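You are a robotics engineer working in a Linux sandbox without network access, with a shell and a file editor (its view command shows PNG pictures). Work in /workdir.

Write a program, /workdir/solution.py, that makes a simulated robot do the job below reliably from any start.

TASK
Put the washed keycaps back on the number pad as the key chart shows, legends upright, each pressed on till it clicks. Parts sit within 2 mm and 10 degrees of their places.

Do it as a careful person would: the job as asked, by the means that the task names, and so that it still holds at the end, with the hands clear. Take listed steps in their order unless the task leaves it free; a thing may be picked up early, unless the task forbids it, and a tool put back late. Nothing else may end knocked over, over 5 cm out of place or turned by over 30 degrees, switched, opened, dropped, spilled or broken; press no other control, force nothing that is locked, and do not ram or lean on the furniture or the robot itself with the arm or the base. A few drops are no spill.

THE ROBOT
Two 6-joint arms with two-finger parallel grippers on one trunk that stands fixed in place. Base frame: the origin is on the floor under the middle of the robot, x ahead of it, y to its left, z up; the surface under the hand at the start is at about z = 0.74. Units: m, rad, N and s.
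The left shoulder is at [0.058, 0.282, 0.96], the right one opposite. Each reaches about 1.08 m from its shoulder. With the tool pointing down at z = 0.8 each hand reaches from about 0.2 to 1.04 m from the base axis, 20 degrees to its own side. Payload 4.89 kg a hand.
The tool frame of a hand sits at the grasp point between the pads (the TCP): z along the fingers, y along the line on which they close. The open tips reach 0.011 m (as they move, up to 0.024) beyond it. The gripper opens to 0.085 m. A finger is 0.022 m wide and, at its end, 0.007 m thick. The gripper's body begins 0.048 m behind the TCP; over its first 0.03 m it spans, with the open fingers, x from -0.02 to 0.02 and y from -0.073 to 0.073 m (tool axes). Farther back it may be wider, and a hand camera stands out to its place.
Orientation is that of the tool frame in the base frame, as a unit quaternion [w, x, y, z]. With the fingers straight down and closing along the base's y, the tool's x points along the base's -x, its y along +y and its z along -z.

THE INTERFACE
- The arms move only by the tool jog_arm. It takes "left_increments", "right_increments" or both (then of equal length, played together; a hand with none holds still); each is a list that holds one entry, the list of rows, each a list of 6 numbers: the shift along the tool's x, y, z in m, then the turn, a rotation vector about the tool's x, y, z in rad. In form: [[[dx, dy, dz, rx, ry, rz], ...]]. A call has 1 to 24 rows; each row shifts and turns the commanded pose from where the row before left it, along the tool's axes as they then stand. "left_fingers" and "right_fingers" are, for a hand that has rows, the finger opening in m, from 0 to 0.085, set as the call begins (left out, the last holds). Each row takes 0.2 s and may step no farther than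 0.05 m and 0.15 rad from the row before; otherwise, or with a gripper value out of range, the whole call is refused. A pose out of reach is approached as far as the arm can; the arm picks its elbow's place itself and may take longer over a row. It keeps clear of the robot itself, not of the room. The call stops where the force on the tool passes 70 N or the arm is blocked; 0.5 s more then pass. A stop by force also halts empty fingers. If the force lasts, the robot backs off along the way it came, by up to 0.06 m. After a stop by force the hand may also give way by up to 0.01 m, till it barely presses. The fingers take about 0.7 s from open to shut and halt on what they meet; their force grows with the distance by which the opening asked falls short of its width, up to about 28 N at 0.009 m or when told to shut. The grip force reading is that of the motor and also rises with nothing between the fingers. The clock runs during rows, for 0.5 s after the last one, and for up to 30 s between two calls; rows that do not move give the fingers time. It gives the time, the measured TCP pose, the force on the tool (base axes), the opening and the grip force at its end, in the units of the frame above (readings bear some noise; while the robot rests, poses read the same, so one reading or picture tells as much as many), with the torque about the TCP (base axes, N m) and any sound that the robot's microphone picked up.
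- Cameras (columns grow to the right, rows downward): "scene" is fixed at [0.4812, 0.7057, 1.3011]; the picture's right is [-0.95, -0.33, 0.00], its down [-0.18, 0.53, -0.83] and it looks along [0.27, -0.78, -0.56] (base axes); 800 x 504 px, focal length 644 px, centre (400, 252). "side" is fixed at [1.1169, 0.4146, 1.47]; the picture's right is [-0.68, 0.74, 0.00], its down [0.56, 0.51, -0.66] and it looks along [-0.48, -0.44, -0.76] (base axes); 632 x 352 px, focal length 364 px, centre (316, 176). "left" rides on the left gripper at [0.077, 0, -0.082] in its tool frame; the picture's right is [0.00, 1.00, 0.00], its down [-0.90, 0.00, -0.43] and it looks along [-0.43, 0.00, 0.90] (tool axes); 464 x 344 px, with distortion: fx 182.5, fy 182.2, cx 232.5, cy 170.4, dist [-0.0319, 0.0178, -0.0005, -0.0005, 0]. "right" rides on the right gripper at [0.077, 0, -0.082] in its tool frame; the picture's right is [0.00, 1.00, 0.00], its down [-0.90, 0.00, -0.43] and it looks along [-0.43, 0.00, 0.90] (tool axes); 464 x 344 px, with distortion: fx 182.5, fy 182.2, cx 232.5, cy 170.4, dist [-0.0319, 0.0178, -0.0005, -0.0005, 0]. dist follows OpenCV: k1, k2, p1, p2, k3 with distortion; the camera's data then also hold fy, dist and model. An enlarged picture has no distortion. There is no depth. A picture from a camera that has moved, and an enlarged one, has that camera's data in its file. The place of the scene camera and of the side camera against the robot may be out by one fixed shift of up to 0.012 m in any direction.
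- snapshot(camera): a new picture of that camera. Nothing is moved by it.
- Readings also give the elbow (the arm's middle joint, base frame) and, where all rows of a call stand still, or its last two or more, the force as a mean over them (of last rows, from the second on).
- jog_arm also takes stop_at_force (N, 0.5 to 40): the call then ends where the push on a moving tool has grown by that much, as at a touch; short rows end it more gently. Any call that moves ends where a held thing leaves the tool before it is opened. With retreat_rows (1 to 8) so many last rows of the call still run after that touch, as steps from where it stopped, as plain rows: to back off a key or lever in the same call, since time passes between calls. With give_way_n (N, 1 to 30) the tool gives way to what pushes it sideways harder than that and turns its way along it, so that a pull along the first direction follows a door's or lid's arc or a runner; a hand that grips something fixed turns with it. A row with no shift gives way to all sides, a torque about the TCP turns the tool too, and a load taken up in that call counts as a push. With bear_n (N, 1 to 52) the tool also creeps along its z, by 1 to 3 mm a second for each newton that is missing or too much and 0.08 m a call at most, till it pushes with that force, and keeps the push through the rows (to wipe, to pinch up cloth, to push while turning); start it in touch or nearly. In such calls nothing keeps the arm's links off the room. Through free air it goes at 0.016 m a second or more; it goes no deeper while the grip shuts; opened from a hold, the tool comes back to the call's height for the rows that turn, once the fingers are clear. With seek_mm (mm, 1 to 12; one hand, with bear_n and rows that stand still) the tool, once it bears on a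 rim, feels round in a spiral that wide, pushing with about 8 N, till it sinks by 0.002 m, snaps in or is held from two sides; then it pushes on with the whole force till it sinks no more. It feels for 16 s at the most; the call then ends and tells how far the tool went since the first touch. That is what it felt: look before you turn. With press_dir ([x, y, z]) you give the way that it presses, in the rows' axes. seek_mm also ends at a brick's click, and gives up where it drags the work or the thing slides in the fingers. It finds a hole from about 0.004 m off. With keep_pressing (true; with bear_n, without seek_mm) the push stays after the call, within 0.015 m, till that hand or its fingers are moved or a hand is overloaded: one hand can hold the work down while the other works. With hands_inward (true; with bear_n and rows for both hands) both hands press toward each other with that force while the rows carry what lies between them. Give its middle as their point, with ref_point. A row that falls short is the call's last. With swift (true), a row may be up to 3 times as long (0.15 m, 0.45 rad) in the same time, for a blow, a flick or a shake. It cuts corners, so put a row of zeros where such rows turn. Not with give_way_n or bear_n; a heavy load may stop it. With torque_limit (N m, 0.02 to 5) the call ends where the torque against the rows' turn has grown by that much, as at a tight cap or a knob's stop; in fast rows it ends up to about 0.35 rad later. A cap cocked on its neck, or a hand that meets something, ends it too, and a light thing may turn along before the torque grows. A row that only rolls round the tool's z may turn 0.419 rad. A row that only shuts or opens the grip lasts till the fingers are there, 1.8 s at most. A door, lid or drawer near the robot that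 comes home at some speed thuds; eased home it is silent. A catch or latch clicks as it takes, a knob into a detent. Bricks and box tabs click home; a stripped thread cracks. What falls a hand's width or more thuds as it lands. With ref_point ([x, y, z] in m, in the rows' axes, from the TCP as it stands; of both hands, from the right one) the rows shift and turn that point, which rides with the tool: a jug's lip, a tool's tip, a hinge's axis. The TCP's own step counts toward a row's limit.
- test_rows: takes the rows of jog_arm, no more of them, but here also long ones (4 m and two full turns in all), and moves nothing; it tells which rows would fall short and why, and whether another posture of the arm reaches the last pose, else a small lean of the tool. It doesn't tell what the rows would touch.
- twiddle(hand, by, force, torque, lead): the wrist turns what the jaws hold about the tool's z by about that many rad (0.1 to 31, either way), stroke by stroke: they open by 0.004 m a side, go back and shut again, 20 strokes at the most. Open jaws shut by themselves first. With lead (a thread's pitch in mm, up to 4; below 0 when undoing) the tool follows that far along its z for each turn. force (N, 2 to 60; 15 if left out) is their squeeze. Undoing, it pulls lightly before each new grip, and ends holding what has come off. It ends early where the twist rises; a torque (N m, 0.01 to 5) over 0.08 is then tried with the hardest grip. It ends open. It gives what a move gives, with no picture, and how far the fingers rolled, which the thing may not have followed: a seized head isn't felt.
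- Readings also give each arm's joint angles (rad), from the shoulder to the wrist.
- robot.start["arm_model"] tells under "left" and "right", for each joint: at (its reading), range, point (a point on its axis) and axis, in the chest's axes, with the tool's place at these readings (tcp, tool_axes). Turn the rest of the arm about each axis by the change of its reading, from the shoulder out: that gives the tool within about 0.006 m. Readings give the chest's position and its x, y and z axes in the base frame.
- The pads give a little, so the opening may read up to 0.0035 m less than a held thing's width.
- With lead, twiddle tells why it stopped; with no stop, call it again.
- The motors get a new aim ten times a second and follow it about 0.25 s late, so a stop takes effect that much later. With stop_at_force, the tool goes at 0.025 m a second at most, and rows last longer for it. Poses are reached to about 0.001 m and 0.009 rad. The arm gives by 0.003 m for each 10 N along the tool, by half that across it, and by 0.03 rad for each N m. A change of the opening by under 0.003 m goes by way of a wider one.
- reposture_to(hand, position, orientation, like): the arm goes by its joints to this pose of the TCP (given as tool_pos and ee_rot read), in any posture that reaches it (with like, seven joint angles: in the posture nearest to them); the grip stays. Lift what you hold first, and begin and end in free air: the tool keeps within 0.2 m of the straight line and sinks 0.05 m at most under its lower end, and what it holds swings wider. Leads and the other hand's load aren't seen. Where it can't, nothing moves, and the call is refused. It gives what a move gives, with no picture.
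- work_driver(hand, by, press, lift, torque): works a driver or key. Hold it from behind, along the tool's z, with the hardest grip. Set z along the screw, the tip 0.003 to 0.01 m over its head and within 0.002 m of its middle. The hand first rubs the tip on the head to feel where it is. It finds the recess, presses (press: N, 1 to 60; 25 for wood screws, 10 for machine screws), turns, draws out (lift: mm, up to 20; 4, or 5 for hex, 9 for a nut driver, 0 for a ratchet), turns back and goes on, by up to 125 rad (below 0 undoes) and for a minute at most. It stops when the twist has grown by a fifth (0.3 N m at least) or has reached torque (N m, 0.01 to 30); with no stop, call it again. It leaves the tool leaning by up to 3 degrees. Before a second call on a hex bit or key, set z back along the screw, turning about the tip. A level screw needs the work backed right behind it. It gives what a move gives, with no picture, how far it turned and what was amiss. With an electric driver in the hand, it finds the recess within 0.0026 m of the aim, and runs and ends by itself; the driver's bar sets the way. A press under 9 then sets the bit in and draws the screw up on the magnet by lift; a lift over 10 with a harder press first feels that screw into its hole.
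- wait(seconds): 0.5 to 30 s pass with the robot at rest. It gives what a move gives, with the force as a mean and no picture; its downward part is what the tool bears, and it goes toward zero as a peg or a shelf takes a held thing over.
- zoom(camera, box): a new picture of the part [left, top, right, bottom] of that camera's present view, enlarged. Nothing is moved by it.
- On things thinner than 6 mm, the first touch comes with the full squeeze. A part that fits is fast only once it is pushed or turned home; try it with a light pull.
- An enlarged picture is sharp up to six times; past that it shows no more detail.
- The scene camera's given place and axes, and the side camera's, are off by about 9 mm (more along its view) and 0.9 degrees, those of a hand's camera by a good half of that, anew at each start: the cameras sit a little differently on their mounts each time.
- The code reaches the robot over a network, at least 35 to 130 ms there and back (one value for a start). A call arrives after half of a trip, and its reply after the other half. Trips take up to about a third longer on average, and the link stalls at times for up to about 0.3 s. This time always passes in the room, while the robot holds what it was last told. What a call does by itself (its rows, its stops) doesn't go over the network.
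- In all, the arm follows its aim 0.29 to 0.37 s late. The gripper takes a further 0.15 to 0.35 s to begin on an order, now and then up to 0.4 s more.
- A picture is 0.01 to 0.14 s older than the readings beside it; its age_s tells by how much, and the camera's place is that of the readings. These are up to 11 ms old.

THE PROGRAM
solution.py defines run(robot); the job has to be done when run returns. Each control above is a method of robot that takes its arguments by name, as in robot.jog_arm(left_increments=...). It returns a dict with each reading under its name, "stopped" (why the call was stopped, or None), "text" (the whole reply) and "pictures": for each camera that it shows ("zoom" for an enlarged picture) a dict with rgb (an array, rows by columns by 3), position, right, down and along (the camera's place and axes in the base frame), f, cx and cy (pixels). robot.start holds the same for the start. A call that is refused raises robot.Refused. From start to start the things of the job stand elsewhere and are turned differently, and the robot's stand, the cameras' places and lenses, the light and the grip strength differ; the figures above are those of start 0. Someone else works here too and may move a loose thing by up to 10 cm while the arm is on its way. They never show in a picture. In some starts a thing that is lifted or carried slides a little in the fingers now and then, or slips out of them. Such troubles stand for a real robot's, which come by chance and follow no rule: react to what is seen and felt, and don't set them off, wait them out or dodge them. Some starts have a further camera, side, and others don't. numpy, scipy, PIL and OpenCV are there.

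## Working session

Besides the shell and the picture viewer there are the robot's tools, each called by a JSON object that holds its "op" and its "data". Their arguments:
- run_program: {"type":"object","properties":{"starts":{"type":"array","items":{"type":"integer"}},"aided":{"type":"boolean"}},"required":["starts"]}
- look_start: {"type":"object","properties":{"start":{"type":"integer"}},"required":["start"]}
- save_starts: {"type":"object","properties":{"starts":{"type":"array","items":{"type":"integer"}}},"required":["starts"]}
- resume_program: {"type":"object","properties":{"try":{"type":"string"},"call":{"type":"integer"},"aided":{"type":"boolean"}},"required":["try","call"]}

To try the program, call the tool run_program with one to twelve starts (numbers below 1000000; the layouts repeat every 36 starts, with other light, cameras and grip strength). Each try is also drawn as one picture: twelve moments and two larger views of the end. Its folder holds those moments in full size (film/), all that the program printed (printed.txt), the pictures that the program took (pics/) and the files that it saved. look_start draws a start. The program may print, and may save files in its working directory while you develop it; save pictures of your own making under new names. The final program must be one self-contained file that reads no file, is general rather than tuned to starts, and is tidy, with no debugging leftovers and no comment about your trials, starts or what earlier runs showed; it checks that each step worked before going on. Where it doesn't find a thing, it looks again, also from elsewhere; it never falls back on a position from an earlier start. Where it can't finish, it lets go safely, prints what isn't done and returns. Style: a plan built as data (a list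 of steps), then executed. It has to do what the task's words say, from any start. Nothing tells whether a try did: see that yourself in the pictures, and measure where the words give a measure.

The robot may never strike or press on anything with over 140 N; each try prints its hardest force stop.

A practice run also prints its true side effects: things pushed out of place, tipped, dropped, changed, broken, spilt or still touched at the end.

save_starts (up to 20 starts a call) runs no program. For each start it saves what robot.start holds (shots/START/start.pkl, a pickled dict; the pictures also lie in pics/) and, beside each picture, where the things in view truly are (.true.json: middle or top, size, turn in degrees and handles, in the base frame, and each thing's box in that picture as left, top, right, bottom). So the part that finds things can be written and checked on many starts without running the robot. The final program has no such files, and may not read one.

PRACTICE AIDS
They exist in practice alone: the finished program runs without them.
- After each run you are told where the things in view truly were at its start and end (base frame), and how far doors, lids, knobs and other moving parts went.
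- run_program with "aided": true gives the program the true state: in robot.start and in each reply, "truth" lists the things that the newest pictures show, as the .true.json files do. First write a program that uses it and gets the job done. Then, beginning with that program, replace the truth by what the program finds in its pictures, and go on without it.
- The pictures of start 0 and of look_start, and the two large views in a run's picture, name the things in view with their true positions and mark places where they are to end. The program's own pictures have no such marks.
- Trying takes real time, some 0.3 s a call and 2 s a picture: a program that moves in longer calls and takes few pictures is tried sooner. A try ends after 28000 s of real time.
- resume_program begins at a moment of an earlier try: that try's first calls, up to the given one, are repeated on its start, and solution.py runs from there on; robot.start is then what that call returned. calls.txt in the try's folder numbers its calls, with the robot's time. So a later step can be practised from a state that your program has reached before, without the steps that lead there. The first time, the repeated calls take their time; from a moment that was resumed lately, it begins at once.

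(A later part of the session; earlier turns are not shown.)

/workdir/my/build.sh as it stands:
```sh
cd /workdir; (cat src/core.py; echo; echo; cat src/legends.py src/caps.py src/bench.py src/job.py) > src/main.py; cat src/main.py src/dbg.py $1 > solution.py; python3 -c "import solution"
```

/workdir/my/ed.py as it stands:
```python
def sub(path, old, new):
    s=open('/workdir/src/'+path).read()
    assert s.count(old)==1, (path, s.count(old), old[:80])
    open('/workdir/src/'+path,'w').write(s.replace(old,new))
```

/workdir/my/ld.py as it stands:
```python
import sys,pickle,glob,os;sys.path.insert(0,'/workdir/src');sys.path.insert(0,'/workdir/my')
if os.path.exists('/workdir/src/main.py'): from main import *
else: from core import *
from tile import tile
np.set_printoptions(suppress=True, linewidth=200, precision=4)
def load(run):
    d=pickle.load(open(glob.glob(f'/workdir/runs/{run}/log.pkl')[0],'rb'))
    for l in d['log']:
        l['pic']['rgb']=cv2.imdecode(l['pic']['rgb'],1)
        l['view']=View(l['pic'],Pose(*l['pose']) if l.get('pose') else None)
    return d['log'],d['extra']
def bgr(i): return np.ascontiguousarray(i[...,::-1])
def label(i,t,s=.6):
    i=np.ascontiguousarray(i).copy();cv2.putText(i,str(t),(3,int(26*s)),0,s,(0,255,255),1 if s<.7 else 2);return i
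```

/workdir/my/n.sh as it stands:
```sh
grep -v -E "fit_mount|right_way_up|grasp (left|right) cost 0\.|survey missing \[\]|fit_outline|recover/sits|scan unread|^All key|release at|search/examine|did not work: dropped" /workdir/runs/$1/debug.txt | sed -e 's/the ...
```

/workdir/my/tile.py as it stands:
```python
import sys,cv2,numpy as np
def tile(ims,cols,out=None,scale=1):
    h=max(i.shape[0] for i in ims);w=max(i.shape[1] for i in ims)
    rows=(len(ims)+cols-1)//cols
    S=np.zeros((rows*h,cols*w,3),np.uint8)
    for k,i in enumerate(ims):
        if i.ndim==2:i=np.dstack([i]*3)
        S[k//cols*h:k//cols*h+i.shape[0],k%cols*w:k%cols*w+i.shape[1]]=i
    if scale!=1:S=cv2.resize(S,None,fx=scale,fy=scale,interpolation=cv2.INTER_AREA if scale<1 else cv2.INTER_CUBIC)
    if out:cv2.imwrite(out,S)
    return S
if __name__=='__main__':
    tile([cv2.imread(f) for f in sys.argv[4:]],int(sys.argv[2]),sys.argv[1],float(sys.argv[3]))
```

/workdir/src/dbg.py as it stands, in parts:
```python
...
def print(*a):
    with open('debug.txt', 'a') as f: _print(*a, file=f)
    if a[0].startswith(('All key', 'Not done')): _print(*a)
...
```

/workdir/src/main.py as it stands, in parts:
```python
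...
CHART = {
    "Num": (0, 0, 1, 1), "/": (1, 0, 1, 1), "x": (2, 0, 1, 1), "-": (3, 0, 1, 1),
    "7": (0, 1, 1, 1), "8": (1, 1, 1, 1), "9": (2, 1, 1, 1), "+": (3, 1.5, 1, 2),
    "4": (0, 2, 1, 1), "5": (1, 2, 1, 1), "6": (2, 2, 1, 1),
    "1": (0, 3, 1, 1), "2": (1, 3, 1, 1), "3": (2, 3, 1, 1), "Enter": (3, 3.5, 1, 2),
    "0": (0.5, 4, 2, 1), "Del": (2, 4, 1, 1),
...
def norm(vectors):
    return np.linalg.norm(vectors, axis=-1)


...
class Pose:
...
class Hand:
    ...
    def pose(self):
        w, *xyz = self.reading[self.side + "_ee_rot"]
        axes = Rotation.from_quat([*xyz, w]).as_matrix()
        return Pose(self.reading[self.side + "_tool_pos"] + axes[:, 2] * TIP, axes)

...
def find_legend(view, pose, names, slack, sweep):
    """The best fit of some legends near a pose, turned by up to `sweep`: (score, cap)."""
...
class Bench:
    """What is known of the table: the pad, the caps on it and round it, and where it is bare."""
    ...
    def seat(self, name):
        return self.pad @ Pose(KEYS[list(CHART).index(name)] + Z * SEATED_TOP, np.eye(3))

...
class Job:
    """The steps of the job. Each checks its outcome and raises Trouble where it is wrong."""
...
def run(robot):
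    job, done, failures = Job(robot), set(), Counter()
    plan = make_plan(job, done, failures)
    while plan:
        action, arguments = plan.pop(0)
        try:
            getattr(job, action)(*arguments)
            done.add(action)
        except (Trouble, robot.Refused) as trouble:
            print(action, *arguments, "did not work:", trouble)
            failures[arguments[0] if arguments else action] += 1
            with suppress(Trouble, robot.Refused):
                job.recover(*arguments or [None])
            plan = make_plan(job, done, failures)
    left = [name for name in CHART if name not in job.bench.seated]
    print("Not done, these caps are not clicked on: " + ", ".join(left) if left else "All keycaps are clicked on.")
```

{"op": "run_program", "data": {"starts": [54,56,58,59,60,61,62,63,64,66,67,70]}}

```text
start 54: the program ran to its end; ended at 737 s after 411 calls; force stops 0; side effects: none; picture: runs/034_start54/film.png
truly, at the start (base frame, m): num lock keycap middle [0.631, -0.091, 0.746], turned 83.0 degrees; divide keycap middle [0.7, 0.141, 0.746], turned -125.0 degrees; times keycap middle [0.868, -0.066, 0.746], turned -64.0 degrees; minus keycap middle [0.754, -0.05, 0.746], turned 100.0 degrees; one keycap middle [0.836, -0.028, 0.746], turned 180.0 degrees; two keycap middle [0.907, 0.189, 0.746], turned -132.0 degrees; three keycap middle [0.708, 0.034, 0.746], turned 62.0 degrees; four keycap middle [0.904, 0.131, 0.746], turned 13.0 degrees; five keycap middle [0.731, -0.178, 0.746], turned 34.0 degrees; six keycap middle [0.651, -0.029, 0.746], turned 38.0 degrees; seven keycap middle [0.707, 0.082, 0.746], turned -1.0 degrees; eight keycap middle [0.814, -0.127, 0.746], turned 6.0 degrees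; nine keycap middle [0.619, 0.13, 0.746], turned -108.0 degrees; plus keycap middle [0.695, -0.084, 0.746], turned -140.0 degrees; enter keycap middle [0.707, 0.216, 0.746], turned -30.0 degrees; zero keycap middle [0.945, 0.058, 0.746], turned -41.0 degrees
truly, at the end (base frame, m): num lock keycap middle [0.859, 0.069, 0.771], turned -91.0 degrees; divide keycap middle [0.859, 0.05, 0.771], turned -90.0 degrees; times keycap middle [0.859, 0.031, 0.771], turned -90.0 degrees; minus keycap middle [0.859, 0.011, 0.771], turned -90.0 degrees; one keycap middle [0.801, 0.069, 0.771], turned -90.0 degrees; two keycap middle [0.801, 0.05, 0.771], turned -91.0 degrees; three keycap middle [0.801, 0.031, 0.771], turned -93.0 degrees; four keycap middle [0.821, 0.069, 0.771], turned -90.0 degrees; five keycap middle [0.82, 0.05, 0.771], turned -87.0 degrees; six keycap middle [0.82, 0.031, 0.771], turned -90.0 degrees; seven keycap middle [0.84, 0.069, 0.771], turned -90.0 degrees; eight keycap middle [0.84, 0.05, 0.771], turned -87.0 degrees; nine keycap middle [0.84, 0.031, 0.771], turned -91.0 degrees; plus keycap middle [0.83, 0.012, 0.771], turned -90.0 degrees; enter keycap middle [0.792, 0.012, 0.771], turned -90.0 degrees; zero keycap middle [0.782, 0.059, 0.771], turned -94.0 degrees
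All keycaps are clicked on.

start 56: the program ran to its end; ended at 734 s after 393 calls; force stops 0; side effects: none; picture: runs/034_start56/film.png
truly, at the start (base frame, m): num lock keycap middle [0.8, -0.089, 0.746], turned 98.0 degrees; divide keycap middle [0.763, 0.186, 0.746], turned 31.0 degrees; times keycap middle [0.729, -0.008, 0.746], turned 123.0 degrees; minus keycap middle [0.93, -0.141, 0.746], turned -121.0 degrees; one keycap middle [0.65, 0.226, 0.746], turned 145.0 degrees; two keycap middle [0.723, 0.048, 0.746], turned 158.0 degrees; three keycap middle [0.824, 0.234, 0.746], turned 34.0 degrees; four keycap middle [0.901, 0.16, 0.746], turned -91.0 degrees; five keycap middle [0.868, -0.113, 0.746], turned -60.0 degrees; six keycap middle [0.741, 0.127, 0.746], turned 65.0 degrees; seven keycap middle [0.643, -0.018, 0.746], turned 18.0 degrees; eight keycap middle [0.71, 0.164, 0.746], turned 176.0 degrees; nine keycap middle [0.826, -0.232, 0.746], turned 110.0 degrees; plus keycap middle [0.913, 0.072, 0.746], turned 132.0 degrees; enter keycap middle [0.688, -0.08, 0.746], turned -98.0 degrees; zero keycap middle [0.811, 0.152, 0.746], turned 53.0 degrees
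truly, at the end (base frame, m): num lock keycap middle [0.858, 0.069, 0.771], turned -92.0 degrees; divide keycap middle [0.858, 0.05, 0.771], turned -91.0 degrees; times keycap middle [0.858, 0.031, 0.771], turned -91.0 degrees; minus keycap middle [0.858, 0.012, 0.771], turned -90.0 degrees; one keycap middle [0.801, 0.069, 0.771], turned -91.0 degrees; two keycap middle [0.801, 0.05, 0.771], turned -92.0 degrees; three keycap middle [0.801, 0.031, 0.771], turned -91.0 degrees; four keycap middle [0.82, 0.069, 0.771], turned -90.0 degrees; five keycap middle [0.82, 0.05, 0.771], turned -90.0 degrees; six keycap middle [0.82, 0.031, 0.771], turned -90.0 degrees; seven keycap middle [0.839, 0.069, 0.771], turned -90.0 degrees; eight keycap middle [0.839, 0.05, 0.771], turned -91.0 degrees; nine keycap middle [0.839, 0.031, 0.771], turned -90.0 degrees; plus keycap middle [0.83, 0.012, 0.771], turned -90.0 degrees; enter keycap middle [0.792, 0.012, 0.771], turned -89.0 degrees; zero keycap middle [0.782, 0.059, 0.771], turned -90.0 degrees
All keycaps are clicked on.

start 58: the program ran to its end; ended at 749 s after 413 calls; force stops 0; side effects: none; picture: runs/034_start58/film.png
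truly, at the start (base frame, m): num lock keycap middle [0.814, -0.073, 0.746], turned -116.0 degrees; divide keycap middle [0.938, 0.273, 0.746], turned -20.0 degrees; times keycap middle [0.834, -0.034, 0.746], turned -25.0 degrees; minus keycap middle [0.967, 0.225, 0.746], turned -96.0 degrees; one keycap middle [0.626, -0.021, 0.746], turned -74.0 degrees; two keycap middle [0.855, -0.136, 0.746], turned 38.0 degrees; three keycap middle [0.765, 0.123, 0.746], turned -38.0 degrees; four keycap middle [0.892, 0.112, 0.746], turned 119.0 degrees; five keycap middle [0.733, 0.082, 0.746], turned 26.0 degrees; six keycap middle [0.777, 0.206, 0.746], turned -51.0 degrees; seven keycap middle [0.7, 0.003, 0.746], turned 140.0 degrees; eight keycap middle [0.878, -0.238, 0.746], turned 90.0 degrees; nine keycap middle [0.72, -0.065, 0.746], turned -122.0 degrees; plus keycap middle [0.78, -0.16, 0.746], turned 58.0 degrees; enter keycap middle [0.77, 0.269, 0.746], turned 150.0 degrees; zero keycap middle [0.825, 0.127, 0.746], turned -116.0 degrees
truly, at the end (base frame, m): num lock keycap middle [0.858, 0.069, 0.771], turned -90.0 degrees; divide keycap middle [0.858, 0.05, 0.771], turned -89.0 degrees; times keycap middle [0.858, 0.03, 0.771], turned -90.0 degrees; minus keycap middle [0.858, 0.011, 0.771], turned -86.0 degrees; one keycap middle [0.801, 0.069, 0.771], turned -90.0 degrees; two keycap middle [0.801, 0.05, 0.771], turned -92.0 degrees; three keycap middle [0.801, 0.031, 0.771], turned -90.0 degrees; four keycap middle [0.82, 0.069, 0.771], turned -89.0 degrees; five keycap middle [0.82, 0.05, 0.771], turned -90.0 degrees; six keycap middle [0.82, 0.031, 0.771], turned -90.0 degrees; seven keycap middle [0.839, 0.069, 0.771], turned -92.0 degrees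; eight keycap middle [0.839, 0.05, 0.771], turned -88.0 degrees; nine keycap middle [0.839, 0.03, 0.771], turned -90.0 degrees; plus keycap middle [0.83, 0.011, 0.771], turned -89.0 degrees; enter keycap middle [0.792, 0.011, 0.771], turned -90.0 degrees; zero keycap middle [0.782, 0.059, 0.771], turned -91.0 degrees
All keycaps are clicked on.

start 59: the program ran to its end; ended at 675 s after 387 calls; force stops 0; side effects: none; picture: runs/034_start59/film.png
truly, at the start (base frame, m): num lock keycap middle [0.911, -0.076, 0.746], turned 121.0 degrees; divide keycap middle [0.674, -0.042, 0.746], turned -78.0 degrees; times keycap middle [0.949, 0.097, 0.746], turned -19.0 degrees; minus keycap middle [0.671, 0.284, 0.746], turned 164.0 degrees; one keycap middle [0.749, 0.202, 0.746], turned -52.0 degrees; two keycap middle [0.723, -0.14, 0.746], turned 142.0 degrees; three keycap middle [0.824, 0.228, 0.746], turned 58.0 degrees; four keycap middle [0.894, -0.036, 0.746], turned 74.0 degrees; five keycap middle [0.642, 0.13, 0.746], turned 139.0 degrees; six keycap middle [0.807, 0.153, 0.746], turned -139.0 degrees; seven keycap middle [0.765, 0.148, 0.746], turned -81.0 degrees; eight keycap middle [0.794, -0.048, 0.746], turned -88.0 degrees; nine keycap middle [0.709, 0.059, 0.746], turned -106.0 degrees; plus keycap middle [0.672, 0.007, 0.746], turned -145.0 degrees; enter keycap middle [0.734, -0.055, 0.746], turned -34.0 degrees; zero keycap middle [0.655, 0.07, 0.746], turned -146.0 degrees
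truly, at the end (base frame, m): num lock keycap middle [0.859, 0.068, 0.771], turned -87.0 degrees; divide keycap middle [0.859, 0.049, 0.771], turned -89.0 degrees; times keycap middle [0.859, 0.03, 0.771], turned -91.0 degrees; minus keycap middle [0.859, 0.011, 0.771], turned -91.0 degrees; one keycap middle [0.801, 0.068, 0.771], turned -90.0 degrees; two keycap middle [0.801, 0.049, 0.771], turned -90.0 degrees; three keycap middle [0.801, 0.03, 0.771], turned -91.0 degrees; four keycap middle [0.82, 0.068, 0.771], turned -91.0 degrees; five keycap middle [0.82, 0.049, 0.771], turned -90.0 degrees; six keycap middle [0.82, 0.03, 0.771], turned -90.0 degrees; seven keycap middle [0.84, 0.068, 0.771], turned -91.0 degrees; eight keycap middle [0.84, 0.049, 0.771], turned -90.0 degrees; nine keycap middle [0.84, 0.03, 0.771], turned -89.0 degrees; plus keycap middle [0.83, 0.011, 0.771], turned -90.0 degrees; enter keycap middle [0.792, 0.011, 0.771], turned -90.0 degrees; zero keycap middle [0.782, 0.059, 0.771], turned -89.0 degrees
All keycaps are clicked on.

start 60: the program ran to its end; ended at 691 s after 377 calls; force stops 0; side effects: none; picture: runs/034_start60/film.png
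truly, at the start (base frame, m): num lock keycap middle [0.632, -0.099, 0.746], turned -9.0 degrees; divide keycap middle [0.808, 0.114, 0.746], turned 172.0 degrees; times keycap middle [0.923, 0.037, 0.746], turned 174.0 degrees; minus keycap middle [0.656, 0.157, 0.746], turned 163.0 degrees; one keycap middle [0.866, 0.129, 0.746], turned -147.0 degrees; two keycap middle [0.769, -0.054, 0.746], turned -131.0 degrees; three keycap middle [0.737, 0.195, 0.746], turned 32.0 degrees; four keycap middle [0.848, 0.176, 0.746], turned -112.0 degrees; five keycap middle [0.816, 0.212, 0.746], turned 2.0 degrees; six keycap middle [0.707, 0.089, 0.746], turned 58.0 degrees; seven keycap middle [0.843, 0.256, 0.746], turned 145.0 degrees; eight keycap middle [0.833, -0.126, 0.746], turned -162.0 degrees; nine keycap middle [0.809, -0.222, 0.746], turned 41.0 degrees; plus keycap middle [0.673, 0.008, 0.746], turned 158.0 degrees; enter keycap middle [0.725, 0.128, 0.746], turned 87.0 degrees; zero keycap middle [0.85, -0.042, 0.746], turned 9.0 degrees
truly, at the end (base frame, m): num lock keycap middle [0.858, 0.069, 0.771], turned -90.0 degrees; divide keycap middle [0.858, 0.049, 0.771], turned -93.0 degrees; times keycap middle [0.858, 0.03, 0.771], turned -90.0 degrees; minus keycap middle [0.858, 0.011, 0.771], turned -90.0 degrees; one keycap middle [0.801, 0.069, 0.771], turned -89.0 degrees; two keycap middle [0.801, 0.05, 0.771], turned -90.0 degrees; three keycap middle [0.801, 0.03, 0.771], turned -90.0 degrees; four keycap middle [0.82, 0.069, 0.771], turned -90.0 degrees; five keycap middle [0.82, 0.05, 0.771], turned -91.0 degrees; six keycap middle [0.82, 0.03, 0.771], turned -90.0 degrees; seven keycap middle [0.839, 0.069, 0.771], turned -90.0 degrees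; eight keycap middle [0.839, 0.049, 0.771], turned -90.0 degrees; nine keycap middle [0.839, 0.03, 0.771], turned -90.0 degrees; plus keycap middle [0.83, 0.011, 0.771], turned -90.0 degrees; enter keycap middle [0.792, 0.011, 0.771], turned -90.0 degrees; zero keycap middle [0.782, 0.059, 0.771], turned -91.0 degrees
All keycaps are clicked on.

start 61: the program ran to its end; ended at 829 s after 429 calls; force stops 0; side effects: none; picture: runs/034_start61/film.png
truly, at the start (base frame, m): num lock keycap middle [0.725, -0.06, 0.746], turned -179.0 degrees; divide keycap middle [0.759, 0.271, 0.746], turned -118.0 degrees; times keycap middle [0.777, -0.153, 0.746], turned -135.0 degrees; minus keycap middle [0.813, 0.232, 0.746], turned 34.0 degrees; one keycap middle [0.617, 0.193, 0.746], turned -118.0 degrees; two keycap middle [0.698, 0.057, 0.746], turned -66.0 degrees; three keycap middle [0.708, 0.309, 0.746], turned -140.0 degrees; four keycap middle [0.736, -0.002, 0.746], turned -70.0 degrees; five keycap middle [0.682, 0.197, 0.746], turned 138.0 degrees; six keycap middle [0.859, 0.253, 0.746], turned -100.0 degrees; seven keycap middle [0.765, -0.194, 0.746], turned -82.0 degrees; eight keycap middle [0.638, -0.075, 0.746], turned -65.0 degrees; nine keycap middle [0.782, -0.084, 0.746], turned -91.0 degrees; plus keycap middle [0.668, 0.124, 0.746], turned 49.0 degrees; enter keycap middle [0.863, -0.013, 0.746], turned 51.0 degrees; zero keycap middle [0.866, -0.082, 0.746], turned 135.0 degrees
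truly, at the end (base frame, m): num lock keycap middle [0.859, 0.118, 0.771], turned -91.0 degrees; divide keycap middle [0.859, 0.099, 0.771], turned -91.0 degrees; times keycap middle [0.859, 0.08, 0.771], turned -90.0 degrees; minus keycap middle [0.859, 0.061, 0.771], turned -90.0 degrees; one keycap middle [0.801, 0.118, 0.771], turned -90.0 degrees; two keycap middle [0.801, 0.099, 0.771], turned -90.0 degrees; three keycap middle [0.801, 0.08, 0.771], turned -89.0 degrees; four keycap middle [0.821, 0.118, 0.771], turned -89.0 degrees; five keycap middle [0.82, 0.099, 0.771], turned -92.0 degrees; six keycap middle [0.82, 0.08, 0.771], turned -92.0 degrees; seven keycap middle [0.84, 0.118, 0.771], turned -90.0 degrees; eight keycap middle [0.84, 0.099, 0.771], turned -90.0 degrees; nine keycap middle [0.84, 0.08, 0.771], turned -89.0 degrees; plus keycap middle [0.83, 0.061, 0.771], turned -86.0 degrees; enter keycap middle [0.792, 0.061, 0.771], turned -89.0 degrees; zero keycap middle [0.782, 0.109, 0.771], turned -91.0 degrees
All keycaps are clicked on.

start 62: the program ran to its end; ended at 732 s after 401 calls; force stops 0; side effects: none; picture: runs/034_start62/film.png
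truly, at the start (base frame, m): num lock keycap middle [0.846, -0.001, 0.746], turned 138.0 degrees; divide keycap middle [0.934, 0.048, 0.746], turned -34.0 degrees; times keycap middle [0.836, -0.113, 0.746], turned 158.0 degrees; minus keycap middle [0.736, 0.057, 0.746], turned 82.0 degrees; one keycap middle [0.798, -0.003, 0.746], turned -141.0 degrees; two keycap middle [0.647, -0.002, 0.746], turned -35.0 degrees; three keycap middle [0.943, 0.112, 0.746], turned 130.0 degrees; four keycap middle [0.698, 0.2, 0.746], turned -177.0 degrees; five keycap middle [0.941, -0.138, 0.746], turned -154.0 degrees; six keycap middle [0.621, 0.214, 0.746], turned 10.0 degrees; seven keycap middle [0.728, -0.141, 0.746], turned -76.0 degrees; eight keycap middle [0.834, -0.182, 0.746], turned 52.0 degrees; nine keycap middle [0.875, -0.063, 0.746], turned -15.0 degrees; plus keycap middle [0.78, 0.2, 0.746], turned -88.0 degrees; enter keycap middle [0.853, 0.22, 0.746], turned 165.0 degrees; zero keycap middle [0.766, 0.305, 0.746], turned 101.0 degrees
truly, at the end (base frame, m): num lock keycap middle [0.858, 0.119, 0.771], turned -90.0 degrees; divide keycap middle [0.858, 0.099, 0.771], turned -90.0 degrees; times keycap middle [0.858, 0.08, 0.771], turned -90.0 degrees; minus keycap middle [0.858, 0.061, 0.771], turned -90.0 degrees; one keycap middle [0.801, 0.119, 0.771], turned -90.0 degrees; two keycap middle [0.801, 0.099, 0.771], turned -90.0 degrees; three keycap middle [0.801, 0.08, 0.771], turned -93.0 degrees; four keycap middle [0.82, 0.119, 0.771], turned -90.0 degrees; five keycap middle [0.82, 0.099, 0.771], turned -90.0 degrees; six keycap middle [0.82, 0.08, 0.771], turned -90.0 degrees; seven keycap middle [0.839, 0.119, 0.771], turned -88.0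 degrees; eight keycap middle [0.839, 0.099, 0.771], turned -90.0 degrees; nine keycap middle [0.839, 0.08, 0.771], turned -87.0 degrees; plus keycap middle [0.83, 0.061, 0.771], turned -90.0 degrees; enter keycap middle [0.792, 0.061, 0.771], turned -90.0 degrees; zero keycap middle [0.782, 0.109, 0.771], turned -90.0 degrees
All keycaps are clicked on.

start 63: the program ran to its end; ended at 763 s after 420 calls; force stops 0; side effects: none; picture: runs/034_start63/film.png
truly, at the start (base frame, m): num lock keycap middle [0.746, -0.107, 0.746], turned 68.0 degrees; divide keycap middle [0.96, 0.245, 0.746], turned -2.0 degrees; times keycap middle [0.669, 0.018, 0.746], turned -129.0 degrees; minus keycap middle [0.661, 0.189, 0.746], turned 103.0 degrees; one keycap middle [0.732, 0.239, 0.746], turned 45.0 degrees; two keycap middle [0.871, -0.078, 0.746], turned -173.0 degrees; three keycap middle [0.695, 0.073, 0.746], turned 25.0 degrees; four keycap middle [0.958, -0.035, 0.746], turned 3.0 degrees; five keycap middle [0.856, 0.247, 0.746], turned -73.0 degrees; six keycap middle [0.845, 0.115, 0.746], turned 43.0 degrees; seven keycap middle [0.692, -0.139, 0.746], turned 84.0 degrees; eight keycap middle [0.647, 0.116, 0.746], turned 36.0 degrees; nine keycap middle [0.844, -0.229, 0.746], turned -77.0 degrees; plus keycap middle [0.652, 0.24, 0.746], turned -25.0 degrees; enter keycap middle [0.748, 0.176, 0.746], turned 160.0 degrees; zero keycap middle [0.812, -0.124, 0.746], turned -57.0 degrees
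truly, at the end (base frame, m): num lock keycap middle [0.858, 0.069, 0.771], turned -90.0 degrees; divide keycap middle [0.858, 0.05, 0.771], turned -89.0 degrees; times keycap middle [0.858, 0.031, 0.771], turned -88.0 degrees; minus keycap middle [0.858, 0.012, 0.771], turned -91.0 degrees; one keycap middle [0.801, 0.069, 0.771], turned -90.0 degrees; two keycap middle [0.801, 0.05, 0.771], turned -90.0 degrees; three keycap middle [0.801, 0.031, 0.771], turned -90.0 degrees; four keycap middle [0.82, 0.069, 0.771], turned -91.0 degrees; five keycap middle [0.82, 0.05, 0.771], turned -91.0 degrees; six keycap middle [0.82, 0.031, 0.771], turned -90.0 degrees; seven keycap middle [0.839, 0.069, 0.771], turned -90.0 degrees; eight keycap middle [0.839, 0.05, 0.771], turned -91.0 degrees; nine keycap middle [0.839, 0.031, 0.771], turned -90.0 degrees; plus keycap middle [0.83, 0.012, 0.771], turned -91.0 degrees; enter keycap middle [0.792, 0.012, 0.771], turned -90.0 degrees; zero keycap middle [0.782, 0.059, 0.771], turned -91.0 degrees
All keycaps are clicked on.

start 64: the program ran to its end; ended at 864 s after 477 calls; force stops 0; side effects: none; picture: runs/034_start64/film.png
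truly, at the start (base frame, m): num lock keycap middle [0.833, -0.109, 0.746], turned -159.0 degrees; divide keycap middle [0.729, 0.2, 0.746], turned -34.0 degrees; times keycap middle [0.738, -0.063, 0.746], turned -133.0 degrees; minus keycap middle [0.98, 0.209, 0.746], turned 18.0 degrees; one keycap middle [0.857, 0.315, 0.746], turned -144.0 degrees; two keycap middle [0.951, -0.18, 0.746], turned 24.0 degrees; three keycap middle [0.876, 0.005, 0.746], turned -167.0 degrees; four keycap middle [0.684, 0.047, 0.746], turned -4.0 degrees; five keycap middle [0.97, 0.017, 0.746], turned -14.0 degrees; six keycap middle [0.782, 0.048, 0.746], turned -155.0 degrees; seven keycap middle [0.804, -0.01, 0.746], turned -66.0 degrees; eight keycap middle [0.787, 0.096, 0.746], turned -58.0 degrees; nine keycap middle [0.779, 0.187, 0.746], turned -26.0 degrees; plus keycap middle [0.959, 0.309, 0.746], turned 10.0 degrees; enter keycap middle [0.924, 0.232, 0.746], turned -127.0 degrees; zero keycap middle [0.673, 0.147, 0.746], turned -84.0 degrees
truly, at the end (base frame, m): num lock keycap middle [0.908, 0.119, 0.771], turned -90.0 degrees; divide keycap middle [0.908, 0.099, 0.771], turned -90.0 degrees; times keycap middle [0.908, 0.08, 0.771], turned -91.0 degrees; minus keycap middle [0.908, 0.061, 0.771], turned -89.0 degrees; one keycap middle [0.851, 0.119, 0.771], turned -90.0 degrees; two keycap middle [0.851, 0.1, 0.771], turned -90.0 degrees; three keycap middle [0.851, 0.08, 0.771], turned -91.0 degrees; four keycap middle [0.87, 0.119, 0.771], turned -90.0 degrees; five keycap middle [0.87, 0.1, 0.771], turned -89.0 degrees; six keycap middle [0.87, 0.08, 0.771], turned -91.0 degrees; seven keycap middle [0.889, 0.119, 0.771], turned -90.0 degrees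; eight keycap middle [0.889, 0.099, 0.771], turned -91.0 degrees; nine keycap middle [0.889, 0.08, 0.771], turned -90.0 degrees; plus keycap middle [0.879, 0.061, 0.771], turned -90.0 degrees; enter keycap middle [0.841, 0.061, 0.771], turned -90.0 degrees; zero keycap middle [0.832, 0.109, 0.771], turned -90.0 degrees
All keycaps are clicked on.

start 66: the program ran to its end; ended at 741 s after 403 calls; force stops 0; side effects: none; picture: runs/034_start66/film.png
truly, at the start (base frame, m): num lock keycap middle [0.63, -0.07, 0.746], turned 68.0 degrees; divide keycap middle [0.687, 0.083, 0.746], turned 163.0 degrees; times keycap middle [0.81, -0.179, 0.746], turned -154.0 degrees; minus keycap middle [0.719, 0.222, 0.746], turned -71.0 degrees; one keycap middle [0.883, -0.078, 0.746], turned 2.0 degrees; two keycap middle [0.73, 0.12, 0.746], turned 43.0 degrees; three keycap middle [0.778, 0.23, 0.746], turned 11.0 degrees; four keycap middle [0.734, -0.108, 0.746], turned -43.0 degrees; five keycap middle [0.919, 0.054, 0.746], turned 42.0 degrees; six keycap middle [0.901, -0.02, 0.746], turned -13.0 degrees; seven keycap middle [0.838, -0.133, 0.746], turned -179.0 degrees; eight keycap middle [0.892, -0.116, 0.746], turned -88.0 degrees; nine keycap middle [0.854, 0.183, 0.746], turned -135.0 degrees; plus keycap middle [0.802, -0.07, 0.746], turned -106.0 degrees; enter keycap middle [0.736, -0.056, 0.746], turned 134.0 degrees; zero keycap middle [0.81, -0.239, 0.746], turned -62.0 degrees
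truly, at the end (base frame, m): num lock keycap middle [0.858, 0.069, 0.771], turned -90.0 degrees; divide keycap middle [0.858, 0.05, 0.771], turned -90.0 degrees; times keycap middle [0.858, 0.031, 0.771], turned -90.0 degrees; minus keycap middle [0.858, 0.011, 0.771], turned -90.0 degrees; one keycap middle [0.801, 0.069, 0.771], turned -90.0 degrees; two keycap middle [0.801, 0.05, 0.771], turned -90.0 degrees; three keycap middle [0.801, 0.031, 0.771], turned -91.0 degrees; four keycap middle [0.82, 0.069, 0.771], turned -90.0 degrees; five keycap middle [0.82, 0.05, 0.771], turned -90.0 degrees; six keycap middle [0.82, 0.031, 0.771], turned -90.0 degrees; seven keycap middle [0.839, 0.069, 0.771], turned -90.0 degrees; eight keycap middle [0.839, 0.05, 0.771], turned -90.0 degrees; nine keycap middle [0.839, 0.031, 0.771], turned -91.0 degrees; plus keycap middle [0.83, 0.011, 0.771], turned -90.0 degrees; enter keycap middle [0.792, 0.011, 0.771], turned -90.0 degrees; zero keycap middle [0.782, 0.059, 0.771], turned -91.0 degrees
All keycaps are clicked on.

start 67: the program ran to its end; ended at 794 s after 452 calls; force stops 0; side effects: none; picture: runs/034_start67/film.png
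truly, at the start (base frame, m): num lock keycap middle [0.692, 0.15, 0.746], turned 164.0 degrees; divide keycap middle [0.639, 0.143, 0.746], turned -122.0 degrees; times keycap middle [0.732, -0.224, 0.746], turned -77.0 degrees; minus keycap middle [0.742, 0.245, 0.746], turned -5.0 degrees; one keycap middle [0.754, -0.129, 0.746], turned -37.0 degrees; two keycap middle [0.643, 0.071, 0.746], turned 82.0 degrees; three keycap middle [0.698, 0.189, 0.746], turned -180.0 degrees; four keycap middle [0.817, -0.101, 0.746], turned -103.0 degrees; five keycap middle [0.836, 0.262, 0.746], turned -1.0 degrees; six keycap middle [0.848, 0.167, 0.746], turned 175.0 degrees; seven keycap middle [0.711, -0.059, 0.746], turned 137.0 degrees; eight keycap middle [0.657, -0.138, 0.746], turned -130.0 degrees; nine keycap middle [0.925, 0.223, 0.746], turned 131.0 degrees; plus keycap middle [0.812, 0.225, 0.746], turned -85.0 degrees; enter keycap middle [0.72, 0.084, 0.746], turned -156.0 degrees; zero keycap middle [0.817, -0.159, 0.746], turned 69.0 degrees
truly, at the end (base frame, m): num lock keycap middle [0.859, 0.069, 0.771], turned -90.0 degrees; divide keycap middle [0.859, 0.049, 0.771], turned -90.0 degrees; times keycap middle [0.859, 0.03, 0.771], turned -90.0 degrees; minus keycap middle [0.859, 0.011, 0.771], turned -90.0 degrees; one keycap middle [0.801, 0.068, 0.771], turned -89.0 degrees; two keycap middle [0.801, 0.049, 0.771], turned -89.0 degrees; three keycap middle [0.801, 0.03, 0.771], turned -90.0 degrees; four keycap middle [0.82, 0.068, 0.771], turned -94.0 degrees; five keycap middle [0.82, 0.049, 0.771], turned -91.0 degrees; six keycap middle [0.82, 0.03, 0.771], turned -94.0 degrees; seven keycap middle [0.84, 0.068, 0.771], turned -92.0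 degrees; eight keycap middle [0.84, 0.049, 0.771], turned -89.0 degrees; nine keycap middle [0.84, 0.03, 0.771], turned -90.0 degrees; plus keycap middle [0.83, 0.011, 0.771], turned -90.0 degrees; enter keycap middle [0.792, 0.011, 0.771], turned -92.0 degrees; zero keycap middle [0.782, 0.059, 0.771], turned -91.0 degrees
All keycaps are clicked on.

start 70: the program ran to its end; ended at 828 s after 463 calls; force stops 0; side effects: none; picture: runs/034_start70/film.png
truly, at the start (base frame, m): num lock keycap middle [0.786, -0.121, 0.746], turned 81.0 degrees; divide keycap middle [0.625, 0.239, 0.746], turned 127.0 degrees; times keycap middle [0.85, -0.24, 0.746], turned -61.0 degrees; minus keycap middle [0.797, 0.247, 0.746], turned 38.0 degrees; one keycap middle [0.875, 0.13, 0.746], turned 163.0 degrees; two keycap middle [0.786, -0.082, 0.746], turned 21.0 degrees; three keycap middle [0.697, 0.002, 0.746], turned 49.0 degrees; four keycap middle [0.937, -0.018, 0.746], turned 41.0 degrees; five keycap middle [0.628, -0.171, 0.746], turned 93.0 degrees; six keycap middle [0.937, 0.177, 0.746], turned -8.0 degrees; seven keycap middle [0.872, 0.176, 0.746], turned 133.0 degrees; eight keycap middle [0.722, 0.258, 0.746], turned -97.0 degrees; nine keycap middle [0.908, -0.25, 0.746], turned -22.0 degrees; plus keycap middle [0.703, -0.147, 0.746], turned 155.0 degrees; enter keycap middle [0.65, 0.048, 0.746], turned -29.0 degrees; zero keycap middle [0.718, 0.153, 0.746], turned -106.0 degrees
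truly, at the end (base frame, m): num lock keycap middle [0.859, 0.069, 0.771], turned -91.0 degrees; divide keycap middle [0.859, 0.05, 0.771], turned -90.0 degrees; times keycap middle [0.859, 0.031, 0.771], turned -92.0 degrees; minus keycap middle [0.859, 0.011, 0.771], turned -90.0 degrees; one keycap middle [0.801, 0.069, 0.771], turned -90.0 degrees; two keycap middle [0.801, 0.05, 0.771], turned -89.0 degrees; three keycap middle [0.801, 0.031, 0.771], turned -97.0 degrees; four keycap middle [0.82, 0.069, 0.771], turned -90.0 degrees; five keycap middle [0.82, 0.05, 0.771], turned -91.0 degrees; six keycap middle [0.821, 0.031, 0.771], turned -89.0 degrees; seven keycap middle [0.84, 0.069, 0.771], turned -89.0 degrees; eight keycap middle [0.84, 0.05, 0.771], turned -91.0 degrees; nine keycap middle [0.84, 0.031, 0.771], turned -90.0 degrees; plus keycap middle [0.83, 0.011, 0.771], turned -91.0 degrees; enter keycap middle [0.792, 0.011, 0.771], turned -90.0 degrees; zero keycap middle [0.782, 0.059, 0.771], turned -90.0 degrees
All keycaps are clicked on.
```

```bash
cd /workdir; for s in 54 56 58 59 60 61 62 63 64 66 67 70; do echo "== $s"; sh my/n.sh 034_start$s 190 | grep -v -E "^real|grasp (left|right)"; done; cd my; python3 - <<'EOF'
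import pickle,glob,re,numpy as np
A=[]
for f in sorted(glob.glob('../runs/034_*/log.pkl')):
    g=pickle.load(open(f,'rb'))['extra']['grasps']
    a=np.array([[float(x) for s in p for x in re.findall(r'(?:dt|w|F) ([-\d.]+)',s)] for p in g]); A.append(a)
    print(f[12:19],'shut F',a[:,2].min(),np.median(a[:,2]),'light F',np.percentile(a[:,5],[0,10,50,90,100]))
EOF
cat yaws2.py
```

```text
== 54
   117 find_legend check_way_up/confirm x 0.99 shift [-1.  -0.8  0. ] yaw 1 w 0.0405
   >> call 185 316.7 stopped in row 20 (right hand): the held thing left the tool;  [0.8342 0.0196 0.8303]
put_on_stem 8 did not work: stopped in row 20 (right hand): the held thing left the tool; 
== 56
== 58
   grasp failed 0.018 ask 0 dt 1.3 w 0.0001 F 29.0 | ask -0.0017 dt 0.9 w 0.0001 F 28.6 | ask 0.03 dt 1.4 w 0.0301 F 0.0
take / did not work: the fingers did not get the cap
   167 find_legend put_on_stem/sits_on_stem - 1.00 shift [-1.   0.2  0.1] yaw 5 w 0.0218
== 59
== 60
   202 find_legend grasp/confirm 4 0.99 shift [0.5 1.2 0. ] yaw 1 w 0.0301
== 61
   grasp failed 0.018 ask 0 dt 1.6 w 0.0002 F 19.2 | ask -0.0016 dt 1.0 w 0.0002 F 20.0 | ask 0.03 dt 1.4 w 0.0300 F 0.0
take Num did not work: the fingers did not get the cap
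   >> call 172 307.7 stopped in row 10 (left hand): the held thing left the tool;  [0.8026 0.0004 0.8285]
put_on_stem 7 did not work: stopped in row 10 (left hand): the held thing left the tool; 
   188 find_legend new/examine 7 0.68 shift [-8.1  4.   0. ] yaw -129 w 0.0405
   188 examine None at [ 0.759 -0.107  0.748] lean 97
== 62
   >> call 79 115.7 stopped in row 20 (left hand): the held thing left the tool;  [ 0.8458 -0.0011  0.8298]
put_on_stem Num did not work: stopped in row 20 (left hand): the held thing left the tool; 
   >> call 286 518.8 stopped in row 5 (left hand): the held thing left the tool;  [0.6559 0.0032 0.8302]
put_on_stem 2 did not work: stopped in row 5 (left hand): the held thing left the tool; 
== 63
   >> call 185 313.4 stopped in row 12 (left hand): the held thing left the tool;  [0.6761 0.1025 0.829 ]
put_on_stem 8 did not work: stopped in row 12 (left hand): the held thing left the tool; 
== 64
   >> call 127 207.1 stopped in row 15 (left hand): the held thing left the tool;  [0.9058 0.0808 0.8302]
put_on_stem x did not work: stopped in row 15 (left hand): the held thing left the tool; 
   135 fallen_on_pad None rough [19. 22.] at [0.899 0.074 0.777] lean 0
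   >> call 141 245.0 stopped in row 24 (left hand): the force on the tool changed by as much as was asked; the commanded pose now lies on the row's line, as far along as the tool got [0.76  
== 66
   grasp failed 0.018 ask 0 dt 1.5 w 0.0002 F 24.1 | ask -0.0016 dt 0.8 w 0.0002 F 24.1 | ask 0.03 dt 1.5 w 0.0302 F 0.1
take 4 did not work: the fingers did not get the cap
== 67
   >> call 323 565.4 stopped in row 10 (left hand): the force on the tool changed by as much as was asked; the commanded pose now lies on the row's line, as far along as the tool got [0.8008
put_on_stem 3 did not work: stopped in row 10 (left hand): the force on the tool changed by as much as was asked; the commanded pose now lies on the row's line, as far along as the tool got
   >> call 325 574.8 stopped in row 22 (left hand): the force on the tool changed by as much as was asked; the commanded pose now lies on the row's line, as far along as the tool got [0.7109
   grasp failed 0.0371 ask 0 dt 1.7 w 0.0002 F 23.3 | ask -0.0016 dt 0.8 w 0.0002 F 23.4 | ask 0.0491 dt 1.5 w 0.0489 F 0.1
take Enter did not work: the fingers did not get the cap
== 70
   grasp failed 0.018 ask 0 dt 1.5 w 0.0001 F 34.0 | ask -0.0017 dt 0.9 w 0.0001 F 34.3 | ask 0.03 dt 1.5 w 0.0300 F 0.0
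take 8 did not work: the fingers did not get the cap
   357 find_legend put_on_stem/sits_on_stem 3 0.99 shift [-0.5 -0.2 -0. ] yaw -7 w 0.0208
   362 find_legend inspect/sits_on_stem 3 0.97 shift [-0.  -0.1  0. ] yaw -7 w 0.0400
start54 shut F 22.5 22.9 light F [2.7  3.14 3.95 5.39 5.8 ]
start56 shut F 27.5 27.8 light F [2.7  3.5  4.7  5.24 5.7 ]
start58 shut F 35.4 35.9 light F [4.1  5.42 5.9  6.44 6.6 ]
start59 shut F 24.3 24.7 light F [1.8  3.42 4.   4.4  4.4 ]
start60 shut F 34.3 34.8 light F [2.7  4.38 5.7  6.3  9.3 ]
start61 shut F 25.3 25.8 light F [2.9  3.3  4.5  5.02 9.6 ]
start62 shut F 29.4 29.6 light F [ 3.9   4.38  5.2  11.36 11.7 ]
start63 shut F 25.4 25.8 light F [ 3.3   3.66  4.4   4.7  10.4 ]
start64 shut F 30.2 30.8 light F [ 3.1   4.2   5.15  7.69 12.1 ]
start66 shut F 29.3 29.9 light F [3.4  3.56 4.7  5.34 5.7 ]
start67 shut F 41.0 41.9 light F [ 3.1   4.79  7.05  9.16 15.5 ]
start70 shut F 42.2 42.6 light F [ 5.7   5.86  7.7  12.4  15.2 ]
import sys,pickle,glob,numpy as np
from scipy.spatial.transform import Rotation as Ro
np.set_printoptions(suppress=True, linewidth=200, precision=1)
rows=[]
for f in sorted(sum((glob.glob(f'/workdir/runs/{a}*/log.pkl') for a in sys.argv[1:]),[])):
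    L=pickle.load(open(f,'rb'))['log']
    for a,b,c in zip(L,L[1:],L[2:]):
        if 'put_on_stem' in a['stack'] and 'put_on_stem' in b['stack'] and 'inspect' in c['stack'] and a['tag']!='Del':
            n=a['tag'];pad=np.degrees(np.arctan2(a['state']['pad'][1][1,0],a['state']['pad'][1][0,0]))
            ta,tb,tc,te=[x['truth'][n] for x in (a,b,c,L[-1])]; s=a['cam']
            w,*xyz=a['reading'][s+'_ee_rot'];R=Ro.from_quat([*xyz,w]).as_matrix()
            rows.append((f.split('/')[3],n,s,ta['yaw']-pad,tb['yaw']-pad,tc['yaw']-pad,te['yaw']-pad,R[2,0],a['reading'][s+'_width']*1e3,a['reading'][s+'_finger_force'],ta['tilt'],tb['tilt'],tb['centre'][2],np.degrees(np.arctan2(R[1,1],R[0,1]))-pad))
y=np.array([r[3:7] for r in rows])
for k in range(4): print(len(y),np.bincount(np.minimum(abs(y[:,k]).round(),12).astype(int)))
for r in rows:
    if 3.5<abs(r[6])<90: print(*r[:3],'held %.0f released %.0f pressed %.0f end %.0f tilt %.2f w %.1f F %.1f captilt %d %d z %.3f yaxis %.0f'%r[3:])
```

```bash
cd /workdir; grep -h "right_way_up /" runs/03[34]_*/debug.txt | sed 's/.*turned//' | tr '\n' ';'; echo; grep -h "right_way_up 0" runs/03[34]_*/debug.txt | sed 's/.*turned//' | tr '\n' ';'; echo; grep -h "turned None" runs/03[34]_*/debug.txt; grep -h fit_mount runs/03[34]_*/debug.txt | awk '{print $3, $NF}' | sort | tr '\n' ';'; cd my; cat > t21.py <<'EOF'
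from ld import *
from multiprocessing import Pool
def one(r):
    log,_=load(r); out=[]
    for l in log:
        if 'inspect' in l['stack'] and 'look_at_pad' in l['stack']:
            b=Bench(); b.pad=Pose(*l['state']['pad'])
            for n in ([l['tag']] if l is not log[-1] else CHART):
                s,c=find_legend(l['view'],b.seat(n),[n],.004,.2); out.append((s,norm(c.pose.p-b.seat(n).p)*1e3))
    o=np.array(out); return r,round(o[:,0].min(),2),round(np.median(o[:,1]),2),round(o[:,1].max(),2)
cv2.setNumThreads(1)
with Pool(4) as p:
    for x in p.imap(one,sorted(os.path.basename(d) for d in glob.glob('../runs/03[34]_*'))): print(*x,end=' | ')
EOF
python3 t21.py
```

```text
 180, seen (0.011-0.029j); 0, seen (-0.01+0.03j); 180, seen (0.002-0.032j); 180, seen (0.01-0.029j); 0, seen (-0.015+0.028j); 180, seen (0.013-0.025j); 0, seen (-0.021+0.023j); 0, seen (-0.004+0.022j); 180, seen (0.026-0.028j); 180, seen (0.011-0.027j); 0, seen (-0.017+0.019j); 0, seen (-0.011+0.019j); 180, seen (0.008-0.014j); 0, seen (-0.002+0.041j); 180, seen (0.033-0.026j); 180, seen (0.009-0.02j); 0, seen (-0.007+0.023j); 180, seen (0.02-0.019j); 0, seen (-0.02+0.015j); 0, seen (-0.01+0.025j); 180, seen (0.009-0.027j); 0, seen (-0.011+0.019j); 180, seen (0.002-0.022j); 0, seen (-0.007+0.036j); 0, seen (-0.006+0.036j); 0, seen (-0.024+0.023j);
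 0, seen (-0.121+0.03j); 0, seen (-0.086+0.025j); 180, seen (0.101-0.03j); 0, seen (-0.125+0.016j); 0, seen (-0.118+0.033j); 0, seen (-0.106+0.015j); 0, seen (-0.113+0.016j); 0, seen (-0.115+0.018j); 0, seen (-0.101+0.01j); 0, seen (-0.124+0.029j); 0, seen (-0.145+0.017j); 0, seen (-0.097+0.028j); 0, seen (-0.114+0.011j); 0, seen (-0.111+0.023j); 180, seen (0.117-0.03j); 0, seen (-0.106+0.025j); 0, seen (-0.097+0.021j); 0, seen (-0.119+0.021j); 0, seen (-0.126+0.032j); 180, seen (0.102-0.022j); 0, seen (-0.098+0.024j); 0, seen (-0.109+0.017j); 0, seen (-0.125+0.01j); 0, seen (-0.091+0.036j);
8 0.25;8 0.33;8 0.35;8 0.58;9 0.14;9 0.18;9 0.18;9 0.20;9 0.21;9 0.23;9 0.23;9 0.23;9 0.23;9 0.24;9 0.25;9 0.25;9 0.25;9 0.25;9 0.26;9 0.26;9 0.26;9 0.27;9 0.27;9 0.27;9 0.27;9 0.28;9 0.28;9 0.28;9 0.29;9 0.29;9 0.29;9 0.30;9 0.30;9 0.31;9 0.31;9 0.31;9 0.32;9 0.32;9 0.32;9 0.32;9 0.32;9 0.33;9 0.33;9 0.35;9 0.36;9 0.38;9 0.40;9 0.46;033_start101 0.94 0.53 0.73 | 033_start36 0.93 0.45 0.88 | 033_start37 0.95 0.18 0.45 | 033_start41 0.94 0.28 0.56 | 033_start43 0.94 0.64 0.95 | 033_start45 0.94 0.64 1.16 | 033_start46 0.86 0.4 0.91 | 033_start47 0.92 0.18 0.52 | 033_start48 0.94 1.01 1.23 | 033_start51 0.94 0.54 0.73 | 033_start52 0.92 0.36 0.67 | 033_start53 0.92 0.45 0.73 | 034_start54 0.93 0.75 1.0 | 034_start56 0.92 0.18 0.71 | 034_start58 0.93 0.28 0.52 | 034_start59 0.85 0.4 0.79 | 034_start60 0.89 0.36 0.88 | 034_start61 0.9 0.59 0.88 | 034_start62 0.89 0.33 0.52 | 034_start63 0.9 0.13 0.63 | 034_start64 0.92 0.28 0.5 | 034_start66 0.85 0.35 0.52 | 034_start67 0.92 0.62 1.08 | 034_start70 0.82 0.28 0.63 | 
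```

```bash
cd /workdir/my; python3 - <<'EOF'
from ed import sub
sub('job.py','''    job, done, failures = Job(robot), set(), Counter()
''','''    job, done, failures = Job(robot), set(), Counter()
    troubles = (Trouble, robot.Refused, ValueError, ArithmeticError, cv2.error)
''')
sub('job.py','except (Trouble, robot.Refused) as trouble:','except troubles as trouble:')
sub('job.py','with suppress(Trouble, robot.Refused):','with suppress(*troubles):')
EOF
cd ..; sh my/build.sh; cp src/main.py solution.py; cp src/main.py old/main_g.py; md5sum solution.py; awk 'length>120' solution.py | wc -l; grep -n -i -E "open\(|pickle|debug|truth|start [0-9]|trial|imwrite" solution.py; python3 -m pyflakes solution.py 2>&1 | head; python3 -c "
import random; random.seed(7)
L=list(range(36)); random.shuffle(L); L.remove(35); L=[35]+L
S=[l+36*random.randrange(100,27000) for l in L]; print(S[:12],S[12:24],S[24:],L,sep='\n')"
```

```text
51e7f69dcbe12010f173999cc56d23be  solution.py
0
python3.13: No module named pyflakes
[173771, 641443, 142548, 677062, 367493, 664517, 966339, 808100, 216815, 125150, 689664, 677440]
[757282, 225250, 442887, 118512, 649747, 843654, 77659, 669369, 73921, 733790, 246561, 589182]
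[806236, 630829, 508014, 920459, 374180, 552833, 694358, 538168, 430131, 357217, 296649, 940700]
[35, 31, 24, 10, 5, 29, 27, 8, 23, 14, 12, 28, 22, 34, 15, 0, 19, 30, 7, 21, 13, 2, 33, 6, 16, 1, 18, 11, 32, 17, 26, 4, 3, 25, 9, 20]
```

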